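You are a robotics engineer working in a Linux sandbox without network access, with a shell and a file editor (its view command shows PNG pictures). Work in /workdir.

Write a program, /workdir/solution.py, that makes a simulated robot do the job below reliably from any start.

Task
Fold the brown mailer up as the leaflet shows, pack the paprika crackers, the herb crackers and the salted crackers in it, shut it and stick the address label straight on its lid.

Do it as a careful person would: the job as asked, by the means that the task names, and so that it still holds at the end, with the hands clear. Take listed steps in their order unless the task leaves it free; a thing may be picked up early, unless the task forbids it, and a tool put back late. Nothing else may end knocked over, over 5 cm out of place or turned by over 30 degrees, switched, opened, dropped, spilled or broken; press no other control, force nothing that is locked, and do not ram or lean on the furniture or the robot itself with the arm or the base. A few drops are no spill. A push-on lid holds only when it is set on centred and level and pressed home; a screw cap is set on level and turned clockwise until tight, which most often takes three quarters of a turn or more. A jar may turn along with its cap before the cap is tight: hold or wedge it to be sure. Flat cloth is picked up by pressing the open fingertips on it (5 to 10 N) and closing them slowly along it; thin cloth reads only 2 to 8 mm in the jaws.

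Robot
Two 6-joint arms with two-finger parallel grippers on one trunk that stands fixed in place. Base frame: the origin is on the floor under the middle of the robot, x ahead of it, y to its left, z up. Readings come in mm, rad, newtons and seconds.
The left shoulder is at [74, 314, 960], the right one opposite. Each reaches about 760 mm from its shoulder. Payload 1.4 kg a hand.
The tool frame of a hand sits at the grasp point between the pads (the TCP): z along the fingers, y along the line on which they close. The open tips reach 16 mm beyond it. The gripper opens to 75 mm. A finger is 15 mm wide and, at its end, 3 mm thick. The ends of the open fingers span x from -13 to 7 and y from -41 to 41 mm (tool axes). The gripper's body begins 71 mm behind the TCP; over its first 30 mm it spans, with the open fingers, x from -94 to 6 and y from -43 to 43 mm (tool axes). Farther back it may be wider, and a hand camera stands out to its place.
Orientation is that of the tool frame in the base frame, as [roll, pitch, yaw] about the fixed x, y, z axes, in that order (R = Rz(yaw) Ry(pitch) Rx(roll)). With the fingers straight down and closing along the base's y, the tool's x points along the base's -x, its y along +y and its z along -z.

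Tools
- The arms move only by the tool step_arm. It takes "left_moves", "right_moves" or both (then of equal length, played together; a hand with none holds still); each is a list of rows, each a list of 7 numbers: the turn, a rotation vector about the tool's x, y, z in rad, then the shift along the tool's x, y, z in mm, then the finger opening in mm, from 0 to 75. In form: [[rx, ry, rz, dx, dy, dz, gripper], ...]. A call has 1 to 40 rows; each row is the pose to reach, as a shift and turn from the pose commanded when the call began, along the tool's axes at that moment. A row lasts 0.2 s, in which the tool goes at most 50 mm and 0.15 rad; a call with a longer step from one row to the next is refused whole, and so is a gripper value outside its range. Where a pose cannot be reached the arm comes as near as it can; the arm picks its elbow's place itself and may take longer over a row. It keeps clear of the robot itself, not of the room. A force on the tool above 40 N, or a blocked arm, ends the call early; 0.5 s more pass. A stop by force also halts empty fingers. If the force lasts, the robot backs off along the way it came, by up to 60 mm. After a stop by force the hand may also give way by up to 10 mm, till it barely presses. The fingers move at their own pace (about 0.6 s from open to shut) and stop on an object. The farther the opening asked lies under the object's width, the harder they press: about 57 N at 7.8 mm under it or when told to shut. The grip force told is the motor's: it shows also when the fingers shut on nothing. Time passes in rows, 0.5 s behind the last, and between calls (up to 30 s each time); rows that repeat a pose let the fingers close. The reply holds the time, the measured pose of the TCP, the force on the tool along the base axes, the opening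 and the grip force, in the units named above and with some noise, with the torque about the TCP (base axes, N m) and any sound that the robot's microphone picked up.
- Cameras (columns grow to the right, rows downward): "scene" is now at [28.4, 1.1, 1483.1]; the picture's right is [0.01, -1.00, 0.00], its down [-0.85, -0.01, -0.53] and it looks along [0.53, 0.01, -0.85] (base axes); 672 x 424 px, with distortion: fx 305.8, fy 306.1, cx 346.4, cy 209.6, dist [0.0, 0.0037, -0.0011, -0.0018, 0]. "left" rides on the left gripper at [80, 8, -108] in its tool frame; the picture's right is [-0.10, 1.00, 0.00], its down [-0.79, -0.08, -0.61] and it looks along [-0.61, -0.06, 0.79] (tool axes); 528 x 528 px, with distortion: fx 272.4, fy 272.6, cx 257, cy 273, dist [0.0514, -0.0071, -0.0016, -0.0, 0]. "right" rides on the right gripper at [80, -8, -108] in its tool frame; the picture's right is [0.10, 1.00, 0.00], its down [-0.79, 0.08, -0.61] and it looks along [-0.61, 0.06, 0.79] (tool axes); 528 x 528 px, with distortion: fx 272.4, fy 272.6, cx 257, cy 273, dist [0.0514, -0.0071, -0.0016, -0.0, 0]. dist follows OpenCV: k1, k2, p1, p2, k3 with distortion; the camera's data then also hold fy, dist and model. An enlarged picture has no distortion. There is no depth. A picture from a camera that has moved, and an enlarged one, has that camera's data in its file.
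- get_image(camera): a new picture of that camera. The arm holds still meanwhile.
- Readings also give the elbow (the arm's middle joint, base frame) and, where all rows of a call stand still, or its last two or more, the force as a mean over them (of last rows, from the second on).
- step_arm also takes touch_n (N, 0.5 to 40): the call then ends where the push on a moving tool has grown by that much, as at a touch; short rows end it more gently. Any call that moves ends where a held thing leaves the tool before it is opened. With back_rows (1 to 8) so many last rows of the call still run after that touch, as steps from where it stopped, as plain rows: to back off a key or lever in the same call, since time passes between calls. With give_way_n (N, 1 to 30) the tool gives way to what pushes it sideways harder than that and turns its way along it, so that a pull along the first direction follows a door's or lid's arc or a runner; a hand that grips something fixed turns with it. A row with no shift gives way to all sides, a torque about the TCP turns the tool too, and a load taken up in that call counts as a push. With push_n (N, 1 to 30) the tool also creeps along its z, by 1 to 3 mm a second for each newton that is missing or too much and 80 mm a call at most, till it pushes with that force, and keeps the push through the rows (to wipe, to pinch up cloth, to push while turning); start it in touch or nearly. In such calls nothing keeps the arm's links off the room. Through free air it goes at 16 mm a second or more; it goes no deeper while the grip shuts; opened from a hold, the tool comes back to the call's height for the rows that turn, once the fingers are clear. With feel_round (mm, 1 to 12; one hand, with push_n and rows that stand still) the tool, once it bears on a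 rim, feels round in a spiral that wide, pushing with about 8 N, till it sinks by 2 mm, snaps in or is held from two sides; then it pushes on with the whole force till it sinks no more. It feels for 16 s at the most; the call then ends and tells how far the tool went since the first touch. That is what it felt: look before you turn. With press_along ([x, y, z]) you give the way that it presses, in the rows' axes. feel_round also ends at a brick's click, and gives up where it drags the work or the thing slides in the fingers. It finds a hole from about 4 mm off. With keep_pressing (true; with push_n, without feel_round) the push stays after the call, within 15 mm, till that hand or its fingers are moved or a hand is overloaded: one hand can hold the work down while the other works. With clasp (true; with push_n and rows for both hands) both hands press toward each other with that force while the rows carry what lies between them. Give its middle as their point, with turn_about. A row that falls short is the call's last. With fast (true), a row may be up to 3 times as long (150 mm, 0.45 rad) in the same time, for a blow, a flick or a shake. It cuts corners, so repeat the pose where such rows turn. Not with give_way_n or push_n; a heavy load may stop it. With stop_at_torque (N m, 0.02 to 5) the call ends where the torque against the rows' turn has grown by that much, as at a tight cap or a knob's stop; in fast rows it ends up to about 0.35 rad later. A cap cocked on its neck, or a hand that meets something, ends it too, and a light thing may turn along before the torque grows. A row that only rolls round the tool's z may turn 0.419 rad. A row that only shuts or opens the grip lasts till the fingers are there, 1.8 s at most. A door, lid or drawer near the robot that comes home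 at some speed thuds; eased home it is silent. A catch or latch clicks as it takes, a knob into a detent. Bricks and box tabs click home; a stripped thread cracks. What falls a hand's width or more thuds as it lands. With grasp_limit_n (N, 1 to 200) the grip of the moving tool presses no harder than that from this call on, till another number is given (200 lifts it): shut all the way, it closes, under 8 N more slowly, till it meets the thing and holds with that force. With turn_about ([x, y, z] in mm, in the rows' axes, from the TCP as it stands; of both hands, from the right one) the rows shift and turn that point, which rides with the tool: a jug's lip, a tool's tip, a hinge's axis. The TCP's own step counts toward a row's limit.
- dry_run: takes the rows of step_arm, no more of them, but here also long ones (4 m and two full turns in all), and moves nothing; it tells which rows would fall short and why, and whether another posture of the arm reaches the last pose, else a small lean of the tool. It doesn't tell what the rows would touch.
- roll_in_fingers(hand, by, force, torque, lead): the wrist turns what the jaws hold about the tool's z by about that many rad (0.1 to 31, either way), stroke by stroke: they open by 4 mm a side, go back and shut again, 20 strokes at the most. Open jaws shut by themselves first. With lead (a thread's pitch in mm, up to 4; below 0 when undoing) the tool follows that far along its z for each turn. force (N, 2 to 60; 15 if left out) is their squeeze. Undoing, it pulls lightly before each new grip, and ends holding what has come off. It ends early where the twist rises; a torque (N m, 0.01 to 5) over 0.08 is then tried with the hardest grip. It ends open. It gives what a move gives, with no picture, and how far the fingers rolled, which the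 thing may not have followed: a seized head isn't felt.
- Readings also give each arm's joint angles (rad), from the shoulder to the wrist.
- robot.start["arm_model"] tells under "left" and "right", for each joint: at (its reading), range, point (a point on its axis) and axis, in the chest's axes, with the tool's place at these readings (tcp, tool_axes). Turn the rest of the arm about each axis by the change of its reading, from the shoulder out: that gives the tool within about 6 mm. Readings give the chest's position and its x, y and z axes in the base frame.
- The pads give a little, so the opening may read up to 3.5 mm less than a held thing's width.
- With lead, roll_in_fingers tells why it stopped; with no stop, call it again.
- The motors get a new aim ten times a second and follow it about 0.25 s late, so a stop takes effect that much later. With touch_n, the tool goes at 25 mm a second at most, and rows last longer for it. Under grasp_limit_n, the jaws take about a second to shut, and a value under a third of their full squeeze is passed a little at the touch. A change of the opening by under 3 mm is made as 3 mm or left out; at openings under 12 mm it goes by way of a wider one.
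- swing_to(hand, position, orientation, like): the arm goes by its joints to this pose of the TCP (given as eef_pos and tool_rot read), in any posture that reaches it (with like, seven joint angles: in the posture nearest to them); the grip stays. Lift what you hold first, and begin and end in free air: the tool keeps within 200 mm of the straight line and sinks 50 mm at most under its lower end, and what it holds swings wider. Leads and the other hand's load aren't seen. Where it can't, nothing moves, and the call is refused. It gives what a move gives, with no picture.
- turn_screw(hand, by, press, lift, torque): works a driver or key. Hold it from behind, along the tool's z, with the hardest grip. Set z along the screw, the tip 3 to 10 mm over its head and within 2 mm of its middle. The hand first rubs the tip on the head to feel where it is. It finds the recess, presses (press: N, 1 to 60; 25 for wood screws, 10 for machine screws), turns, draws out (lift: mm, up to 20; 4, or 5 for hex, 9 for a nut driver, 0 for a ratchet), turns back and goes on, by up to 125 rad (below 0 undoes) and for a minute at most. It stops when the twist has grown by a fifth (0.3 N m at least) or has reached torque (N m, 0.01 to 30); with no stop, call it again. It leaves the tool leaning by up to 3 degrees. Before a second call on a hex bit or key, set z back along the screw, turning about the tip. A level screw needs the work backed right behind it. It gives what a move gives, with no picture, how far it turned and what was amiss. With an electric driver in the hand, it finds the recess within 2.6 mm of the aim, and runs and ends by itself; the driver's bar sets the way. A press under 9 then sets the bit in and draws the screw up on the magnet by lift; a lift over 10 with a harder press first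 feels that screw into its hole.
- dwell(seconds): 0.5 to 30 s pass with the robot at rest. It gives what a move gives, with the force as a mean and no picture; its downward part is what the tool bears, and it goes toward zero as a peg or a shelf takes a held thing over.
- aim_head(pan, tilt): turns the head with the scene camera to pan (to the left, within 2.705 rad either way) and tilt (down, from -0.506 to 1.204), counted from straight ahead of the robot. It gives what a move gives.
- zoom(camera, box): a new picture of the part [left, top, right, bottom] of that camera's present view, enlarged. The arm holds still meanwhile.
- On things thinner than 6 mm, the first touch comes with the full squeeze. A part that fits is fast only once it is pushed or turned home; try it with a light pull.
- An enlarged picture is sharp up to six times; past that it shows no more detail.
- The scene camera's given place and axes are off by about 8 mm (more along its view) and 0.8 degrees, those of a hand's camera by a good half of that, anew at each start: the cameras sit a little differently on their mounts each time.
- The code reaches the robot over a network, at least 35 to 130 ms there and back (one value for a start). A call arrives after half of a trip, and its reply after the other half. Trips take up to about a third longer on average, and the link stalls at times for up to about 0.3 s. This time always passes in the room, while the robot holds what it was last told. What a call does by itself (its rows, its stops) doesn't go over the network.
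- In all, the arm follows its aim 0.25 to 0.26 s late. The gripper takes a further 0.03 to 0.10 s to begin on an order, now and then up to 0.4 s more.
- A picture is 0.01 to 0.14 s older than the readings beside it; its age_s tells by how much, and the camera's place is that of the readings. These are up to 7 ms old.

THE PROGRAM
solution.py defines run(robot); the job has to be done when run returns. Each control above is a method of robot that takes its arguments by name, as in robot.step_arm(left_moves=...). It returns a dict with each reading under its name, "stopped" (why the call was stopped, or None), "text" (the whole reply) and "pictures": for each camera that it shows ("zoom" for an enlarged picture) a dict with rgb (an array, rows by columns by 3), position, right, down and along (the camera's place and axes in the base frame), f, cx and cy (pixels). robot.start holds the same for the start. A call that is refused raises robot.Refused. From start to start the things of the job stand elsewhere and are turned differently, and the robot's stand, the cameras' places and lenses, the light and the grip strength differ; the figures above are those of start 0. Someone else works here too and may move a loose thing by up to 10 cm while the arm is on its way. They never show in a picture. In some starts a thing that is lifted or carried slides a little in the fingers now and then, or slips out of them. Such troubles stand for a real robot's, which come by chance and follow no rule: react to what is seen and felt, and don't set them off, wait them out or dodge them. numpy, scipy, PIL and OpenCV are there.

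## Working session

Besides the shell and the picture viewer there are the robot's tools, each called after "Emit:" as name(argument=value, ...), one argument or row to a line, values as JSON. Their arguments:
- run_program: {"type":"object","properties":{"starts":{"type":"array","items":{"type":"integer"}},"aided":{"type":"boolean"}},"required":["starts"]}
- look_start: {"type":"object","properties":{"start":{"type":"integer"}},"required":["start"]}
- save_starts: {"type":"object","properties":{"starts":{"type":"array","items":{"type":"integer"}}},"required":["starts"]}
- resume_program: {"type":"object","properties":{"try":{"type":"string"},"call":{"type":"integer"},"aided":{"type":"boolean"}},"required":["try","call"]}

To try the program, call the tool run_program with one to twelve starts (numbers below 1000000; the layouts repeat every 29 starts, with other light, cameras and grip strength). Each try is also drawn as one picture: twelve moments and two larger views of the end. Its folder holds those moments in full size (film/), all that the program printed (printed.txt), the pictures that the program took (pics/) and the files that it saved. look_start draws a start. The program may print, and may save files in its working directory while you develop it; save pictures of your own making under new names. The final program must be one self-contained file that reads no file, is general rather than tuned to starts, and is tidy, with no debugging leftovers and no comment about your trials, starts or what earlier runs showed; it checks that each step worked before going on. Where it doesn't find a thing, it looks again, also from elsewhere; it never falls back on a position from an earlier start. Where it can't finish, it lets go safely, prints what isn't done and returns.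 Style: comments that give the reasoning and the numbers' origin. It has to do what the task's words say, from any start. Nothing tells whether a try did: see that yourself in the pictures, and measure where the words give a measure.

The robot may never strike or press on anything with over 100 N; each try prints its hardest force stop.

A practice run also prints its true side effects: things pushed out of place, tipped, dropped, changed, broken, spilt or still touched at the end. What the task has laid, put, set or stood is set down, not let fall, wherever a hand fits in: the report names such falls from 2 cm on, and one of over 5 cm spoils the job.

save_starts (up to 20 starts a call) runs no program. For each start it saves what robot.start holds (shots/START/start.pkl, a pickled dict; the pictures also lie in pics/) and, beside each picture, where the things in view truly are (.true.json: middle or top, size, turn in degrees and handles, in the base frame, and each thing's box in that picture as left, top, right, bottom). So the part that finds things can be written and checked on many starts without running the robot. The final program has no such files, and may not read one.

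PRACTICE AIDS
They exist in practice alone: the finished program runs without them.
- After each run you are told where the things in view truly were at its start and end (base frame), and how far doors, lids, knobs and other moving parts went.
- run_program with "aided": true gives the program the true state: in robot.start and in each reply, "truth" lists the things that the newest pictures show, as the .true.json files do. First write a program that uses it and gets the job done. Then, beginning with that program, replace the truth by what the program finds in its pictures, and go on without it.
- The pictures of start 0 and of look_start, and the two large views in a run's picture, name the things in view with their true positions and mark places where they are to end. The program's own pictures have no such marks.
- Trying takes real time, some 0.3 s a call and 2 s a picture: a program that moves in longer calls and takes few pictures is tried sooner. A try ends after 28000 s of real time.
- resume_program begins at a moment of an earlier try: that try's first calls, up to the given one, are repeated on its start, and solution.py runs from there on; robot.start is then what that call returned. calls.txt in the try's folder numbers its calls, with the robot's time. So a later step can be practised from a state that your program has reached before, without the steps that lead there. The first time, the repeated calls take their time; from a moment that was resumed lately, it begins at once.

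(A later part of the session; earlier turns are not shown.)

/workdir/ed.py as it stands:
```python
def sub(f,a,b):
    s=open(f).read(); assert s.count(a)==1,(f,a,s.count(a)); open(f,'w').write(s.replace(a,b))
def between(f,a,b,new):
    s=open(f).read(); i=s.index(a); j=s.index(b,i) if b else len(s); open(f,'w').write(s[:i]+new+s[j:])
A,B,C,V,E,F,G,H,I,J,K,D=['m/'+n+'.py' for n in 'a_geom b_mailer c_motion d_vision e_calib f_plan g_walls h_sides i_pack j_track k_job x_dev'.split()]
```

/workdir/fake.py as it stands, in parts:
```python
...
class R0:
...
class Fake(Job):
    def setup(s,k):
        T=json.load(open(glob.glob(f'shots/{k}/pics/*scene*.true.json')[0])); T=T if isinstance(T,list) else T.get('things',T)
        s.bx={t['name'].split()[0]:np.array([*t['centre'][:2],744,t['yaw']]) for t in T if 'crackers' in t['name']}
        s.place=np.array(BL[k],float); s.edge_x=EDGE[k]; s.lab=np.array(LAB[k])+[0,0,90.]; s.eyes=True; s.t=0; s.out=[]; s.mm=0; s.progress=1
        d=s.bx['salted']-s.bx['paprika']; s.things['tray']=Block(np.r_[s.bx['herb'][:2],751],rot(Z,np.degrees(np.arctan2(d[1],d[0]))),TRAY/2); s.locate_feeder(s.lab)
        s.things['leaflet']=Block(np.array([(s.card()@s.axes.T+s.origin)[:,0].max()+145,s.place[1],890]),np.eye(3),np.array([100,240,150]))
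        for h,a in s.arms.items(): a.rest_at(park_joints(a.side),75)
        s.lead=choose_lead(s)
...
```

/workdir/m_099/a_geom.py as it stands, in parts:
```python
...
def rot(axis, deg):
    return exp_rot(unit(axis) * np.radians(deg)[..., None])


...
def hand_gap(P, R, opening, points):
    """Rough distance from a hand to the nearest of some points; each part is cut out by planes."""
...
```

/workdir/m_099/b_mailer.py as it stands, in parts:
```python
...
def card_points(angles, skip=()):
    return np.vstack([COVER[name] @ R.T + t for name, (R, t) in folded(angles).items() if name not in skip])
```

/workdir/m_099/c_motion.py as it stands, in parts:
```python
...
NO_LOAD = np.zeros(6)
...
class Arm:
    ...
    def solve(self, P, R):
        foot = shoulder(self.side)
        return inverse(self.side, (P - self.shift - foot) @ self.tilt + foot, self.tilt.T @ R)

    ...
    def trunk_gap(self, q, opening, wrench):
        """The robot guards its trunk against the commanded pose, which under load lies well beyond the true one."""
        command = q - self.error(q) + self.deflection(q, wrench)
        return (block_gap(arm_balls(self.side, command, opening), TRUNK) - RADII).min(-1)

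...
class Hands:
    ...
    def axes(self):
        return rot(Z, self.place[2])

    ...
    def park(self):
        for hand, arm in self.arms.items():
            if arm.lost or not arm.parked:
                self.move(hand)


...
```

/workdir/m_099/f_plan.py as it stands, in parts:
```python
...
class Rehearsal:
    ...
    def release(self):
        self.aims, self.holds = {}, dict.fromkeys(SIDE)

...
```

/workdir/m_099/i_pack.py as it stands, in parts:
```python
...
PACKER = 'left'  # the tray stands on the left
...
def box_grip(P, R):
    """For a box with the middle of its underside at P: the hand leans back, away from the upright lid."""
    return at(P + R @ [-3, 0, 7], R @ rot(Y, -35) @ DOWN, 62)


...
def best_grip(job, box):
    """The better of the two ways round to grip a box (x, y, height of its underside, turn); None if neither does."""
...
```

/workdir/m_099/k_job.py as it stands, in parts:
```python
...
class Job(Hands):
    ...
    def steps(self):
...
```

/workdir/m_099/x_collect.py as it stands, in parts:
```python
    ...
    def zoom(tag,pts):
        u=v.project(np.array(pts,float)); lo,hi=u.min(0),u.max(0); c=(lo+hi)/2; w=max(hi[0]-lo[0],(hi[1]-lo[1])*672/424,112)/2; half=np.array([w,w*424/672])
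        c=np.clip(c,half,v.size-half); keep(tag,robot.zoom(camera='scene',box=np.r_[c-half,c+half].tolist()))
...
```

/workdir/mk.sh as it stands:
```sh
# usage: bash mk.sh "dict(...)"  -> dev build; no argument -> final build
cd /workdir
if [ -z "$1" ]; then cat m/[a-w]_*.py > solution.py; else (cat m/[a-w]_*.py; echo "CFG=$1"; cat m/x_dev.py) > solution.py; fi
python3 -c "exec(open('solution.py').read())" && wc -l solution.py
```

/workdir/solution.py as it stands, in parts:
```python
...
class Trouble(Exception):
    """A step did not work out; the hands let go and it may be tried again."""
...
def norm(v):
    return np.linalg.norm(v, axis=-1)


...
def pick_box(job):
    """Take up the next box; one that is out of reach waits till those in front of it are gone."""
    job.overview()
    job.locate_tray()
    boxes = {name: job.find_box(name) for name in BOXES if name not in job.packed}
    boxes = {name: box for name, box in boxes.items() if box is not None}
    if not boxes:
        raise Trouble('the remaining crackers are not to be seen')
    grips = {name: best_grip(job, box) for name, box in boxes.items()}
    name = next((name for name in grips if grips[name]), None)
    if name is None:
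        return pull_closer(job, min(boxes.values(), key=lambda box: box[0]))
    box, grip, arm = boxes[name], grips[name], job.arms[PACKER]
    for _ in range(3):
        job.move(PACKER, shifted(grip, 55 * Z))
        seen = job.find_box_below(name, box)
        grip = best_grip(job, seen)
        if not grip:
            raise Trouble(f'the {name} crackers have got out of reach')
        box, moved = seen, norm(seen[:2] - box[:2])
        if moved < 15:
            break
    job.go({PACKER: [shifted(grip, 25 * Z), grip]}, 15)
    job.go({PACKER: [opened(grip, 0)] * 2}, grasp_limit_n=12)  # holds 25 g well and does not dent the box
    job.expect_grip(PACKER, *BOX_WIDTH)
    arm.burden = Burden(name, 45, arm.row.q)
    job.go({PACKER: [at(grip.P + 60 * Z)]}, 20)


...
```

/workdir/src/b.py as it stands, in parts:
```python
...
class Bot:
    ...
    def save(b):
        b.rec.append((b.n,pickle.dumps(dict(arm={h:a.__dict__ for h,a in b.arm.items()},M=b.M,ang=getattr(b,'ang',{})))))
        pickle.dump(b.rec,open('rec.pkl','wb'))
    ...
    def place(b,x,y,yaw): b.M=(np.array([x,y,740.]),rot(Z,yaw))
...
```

View /workdir/pics/end099.png

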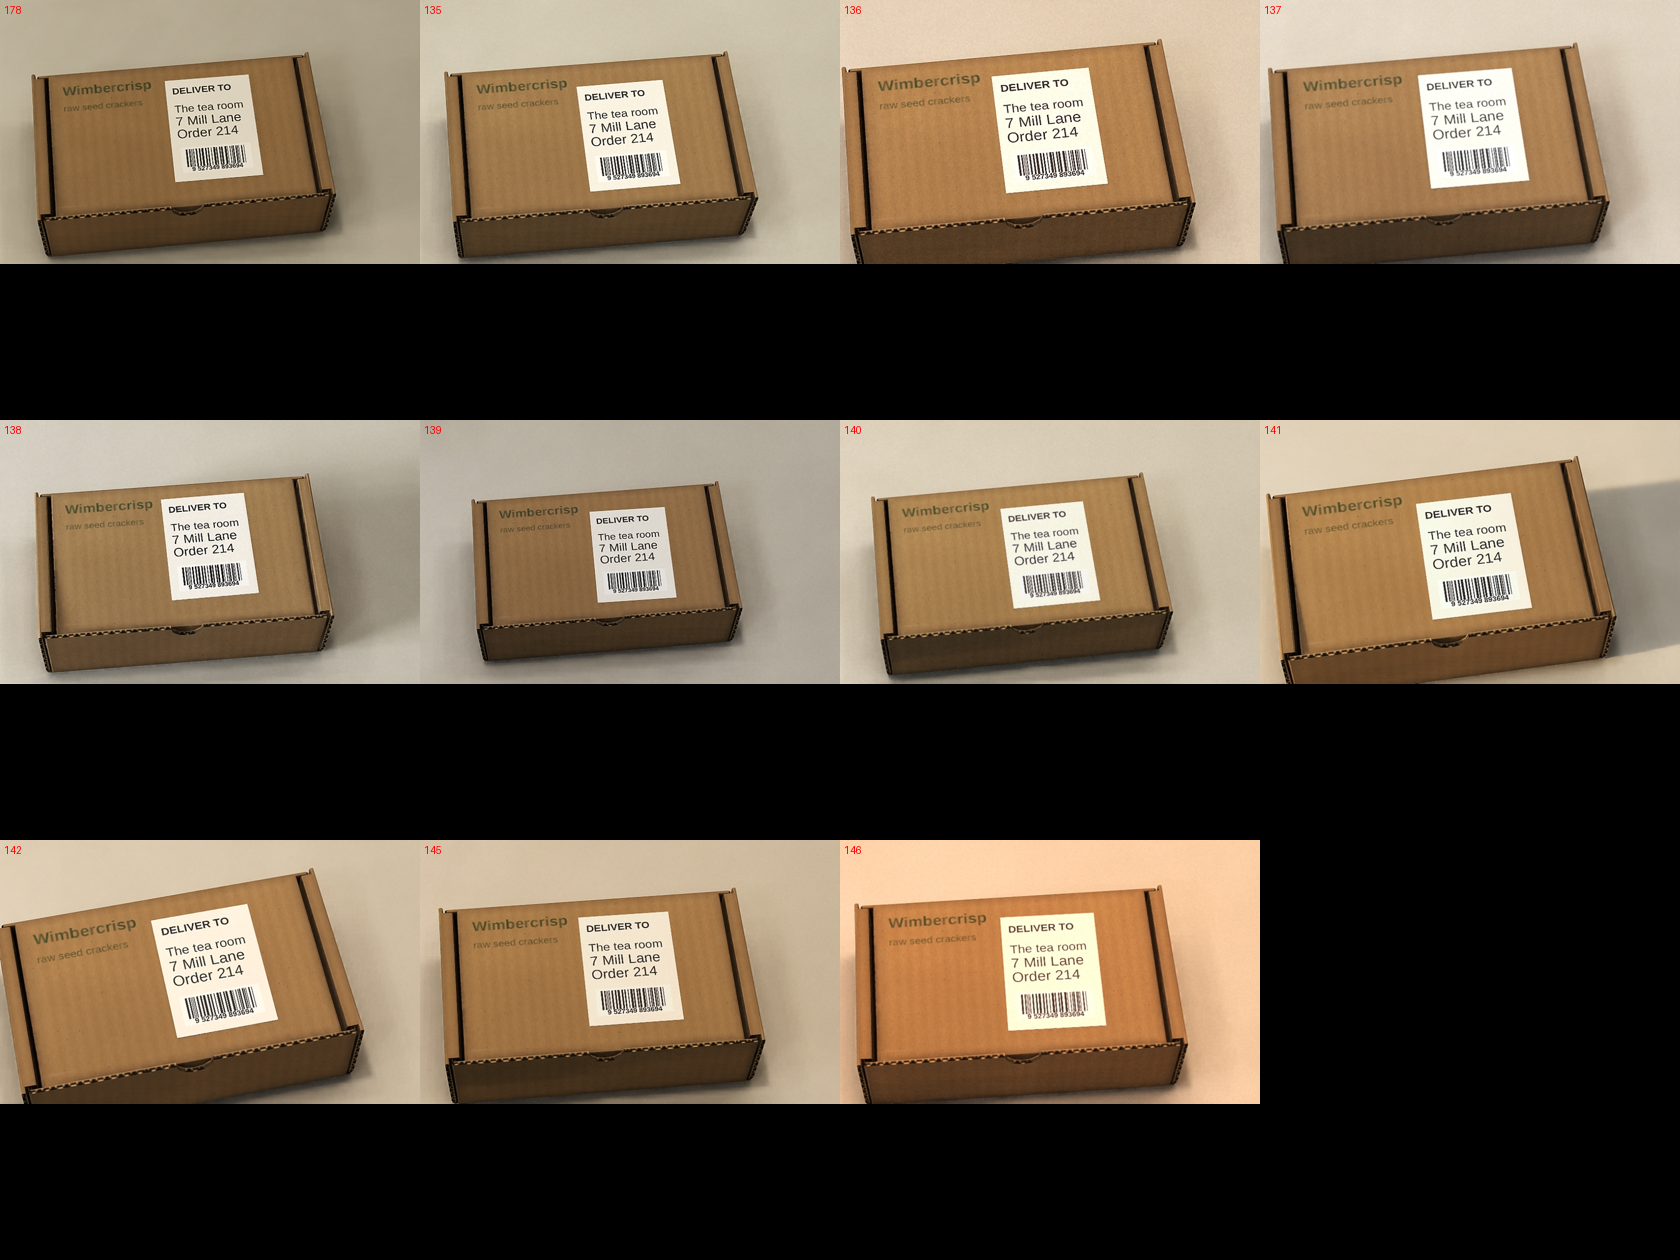

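```bash
cd /workdir; python3 - <<'E'
from PIL import Image, ImageDraw
import glob, numpy as np, cv2
ns=[178,135,136,137,138,139,140,141,142,145,146]
W=Image.new('RGB',(4*336,3*212))
for i,n in enumerate(ns):
    z=sorted(glob.glob(f'runs/099_start{n}/pics/*zoom.png'))
    best=None
    for f in z[-22:]:
        a=np.array(Image.open(f).convert('RGB')).astype(int)
        blue=((a[...,2]>a[...,0]+25)).sum(); green=((a[...,1]>a[...,0]+20)&(a[...,1]>a[...,2]+20)).sum()
        if blue>150 and green>150: best=f
    im=Image.open(best).convert('RGB'); im.thumbnail((336,212)); ImageDraw.Draw(im).text((4,4),f'{n} {best[-12:]}',fill=(255,0,0))
    W.paste(im,(i%4*336,i//4*212))
W.save('pics/packed099.png')
E
sed '/^for k in (range(15)/,$d' fake.py > fk.py
cat > t157.py <<'E'
exec(open('fk.py').read())
j=Fake(R0(12)); j.setup(12)
for it in range(30):
    name,work,_=j.steps()[j.progress]
    if name.startswith('pack'): break
    j.worst={}; work(j); j.progress+=bool(j.steps()[j.progress][2])
j.release(); j.park(); j.place=np.array([402,56,-9.])
print(j.bx)
for x in range(572,606,3):
    box=np.array([x,367,744,j.bx['herb'][3]]); P=j.axes.T@(box[:3]-j.origin); o=[]
    for turn in (0,180):
        grip=box_grip(P,rot(Z,box[3]+turn-j.place[2]))
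        q,room=j.arms[PACKER].solve(j.origin+(grip.P+[[0,0,0],[0,0,55]])@j.axes.T,j.axes@grip.R)
        cg=hand_gap(grip.P+[[0,0,0],[0,0,55]],grip.R,62,card_points(j.angles,['base'])).min()
        o.append((round(150*room.min(),1),round(cg),round(j.arms[PACKER].trunk_gap(q[0],62,NO_LOAD)-5),round(grip.R[0,0],2)))
    print(x,[tuple(map(float,t)) for t in o],bool(best_grip(j,box)))
E
time python3 t157.py
```

```text
{'paprika': array([512., 366., 744., -86.]), 'herb': array([587., 367., 744., -93.]), 'salted': array([662., 368., 744., -87.])}
572 [(-142.7, 119.0, 160.0, -0.09), (41.1, 56.0, 213.0, 0.09)] True
575 [(-159.6, 119.0, 161.0, -0.09), (34.9, 59.0, 210.0, 0.09)] True
578 [(-176.7, 120.0, 161.0, -0.09), (28.1, 62.0, 208.0, 0.09)] True
581 [(-193.8, 120.0, 161.0, -0.09), (20.6, 65.0, 205.0, 0.09)] True
584 [(-211.1, 120.0, 161.0, -0.09), (12.2, 68.0, 202.0, 0.09)] True
587 [(-228.4, 120.0, 161.0, -0.09), (2.3, 71.0, 199.0, 0.09)] False
590 [(-245.9, 120.0, 161.0, -0.09), (-10.3, 74.0, 196.0, 0.09)] False
593 [(-263.4, 120.0, 161.0, -0.09), (-31.7, 77.0, 192.0, 0.09)] False
596 [(-281.1, 120.0, 161.0, -0.09), (-45.0, 80.0, 187.0, 0.09)] False
599 [(-298.8, 120.0, 161.0, -0.09), (-46.5, 83.0, 180.0, 0.09)] False
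602 [(-316.7, 121.0, 161.0, -0.09), (-63.9, 86.0, 169.0, 0.09)] False
605 [(-334.7, 121.0, 161.0, -0.09), (-81.3, 89.0, 169.0, 0.09)] False
real	0m40.007s
user	0m37.838s
sys	0m1.833s
```

View /workdir/pics/packed099.png

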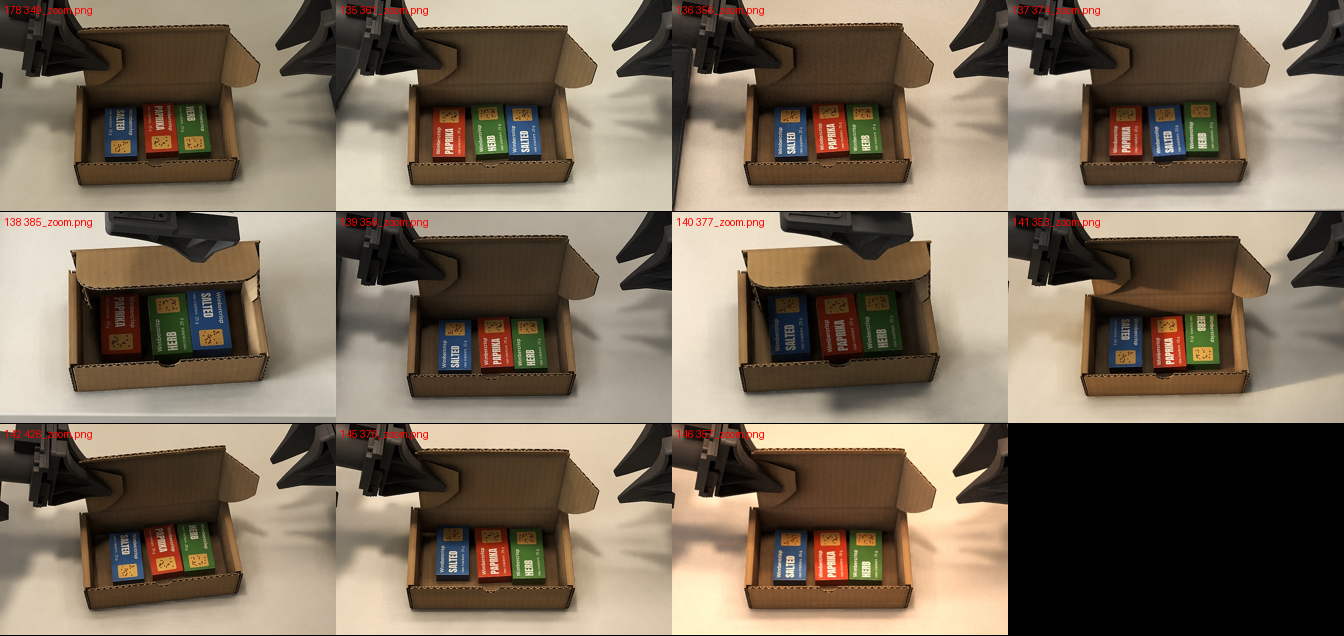

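```bash
cd /workdir; python3 - <<'E'
from ed import *
sub(I,"""        if not grip:
            raise Trouble(f'the {name} crackers have got out of reach')
""","""        if not grip:  # it lies further off than it seemed from the head
            job.park()
            return pull_closer(job, seen)
""")
E
bash mk.sh; diff sol_099.py solution.py
cat > t157.py <<'E'
exec(open('fk.py').read())
class F2(Fake):
    def find_box(s,n): s.asked=n; return s.bx[n]-[4,0,0,0]
    def find_box_below(s,n,b): return s.bx[n].copy()
    def park(s,*a): s.out.append('park'); return super().park(*a)
def pull_closer(job,box):
    _pull(job,box); real=min(job.bx.values(),key=lambda b:norm(b[:2]-box[:2])); real[0]-=np.clip(box[0]-535,40,130)-14; job.out.append('PULL from %d'%box[0])
j=F2(R0(12)); j.setup(12)
for it in range(30):
    if j.progress>=len(j.steps()): break
    name,work,_=j.steps()[j.progress]; j.worst={}; j.out=[]; work(j)
    for n in j.packed: j.bx[n][:2]=9999
    done=bool(j.steps()[j.progress][2]); j.progress+=done
    if j.progress>8: print(name,done,[o for o in j.out if o!='park'],{k:round(v) for k,v in j.worst.items()})
print(j.progress,len(j.steps()))
E
python3 t157.py; grep -nE "open\(|pickle|truth|CFG|np\.load|imread|\.save\(" solution.py | head; grep -niE "#.*\b(start [0-9]|trial|earlier run|tried|layout)" solution.py | head; sed -n 1,32p solution.py
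```

```text
2765 solution.py
1871,1872c1871,1873
<         if not grip:
<             raise Trouble(f'the {name} crackers have got out of reach')
---
>         if not grip:  # it lies further off than it seemed from the head
>             job.park()
>             return pull_closer(job, seen)
roll side wall 2 over True ['->(400,126,-10)'] {}
pack cracker box 1 True ['->(400,56,-10)'] {'arms@pack_one': -3}
pack cracker box 2 False ['PULL from 587'] {}
pack cracker box 2 True [] {}
pack cracker box 3 False ['PULL from 658'] {}
pack cracker box 3 True [] {}
fold the lid's flaps True ['->(440,-33,0)'] {}
shut the lid True [] {}
The label lies 0.0 degrees from straight.
stick the label on True [] {'feeder@peel_label': -11}
15 15
"""Fold the brown mailer, pack the three cracker boxes, shut it and label it.

The arms are soft and their readings are a few degrees off, so the program first
calibrates both arms and all cameras against the flat blank, whose shape it knows.
From then on it follows the mailer by fitting a folding model to enlarged scene
pictures, and gives every move in the mailer's own frame. Creased card springs back
by about half of its furthest fold, so most creases are bent well past their goal.

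Units are mm, newtons and degrees; joint angles are in rad.
"""
import re
from collections import namedtuple
from contextlib import suppress
from functools import partial
from itertools import product

import cv2
import numpy as np
from scipy.optimize import least_squares
from scipy.sparse.csgraph import dijkstra
from scipy.spatial.transform import Rotation


class Trouble(Exception):
    """A step did not work out; the hands let go and it may be tried again."""


# ------------------------------------------------------------------ geometry

X, Y, Z = np.eye(3)
SIDE = {'left': 1, 'right': -1}
DOWN = np.diag([-1.0, 1.0, -1.0])  # fingers down, closing along y, camera toward the robot
```

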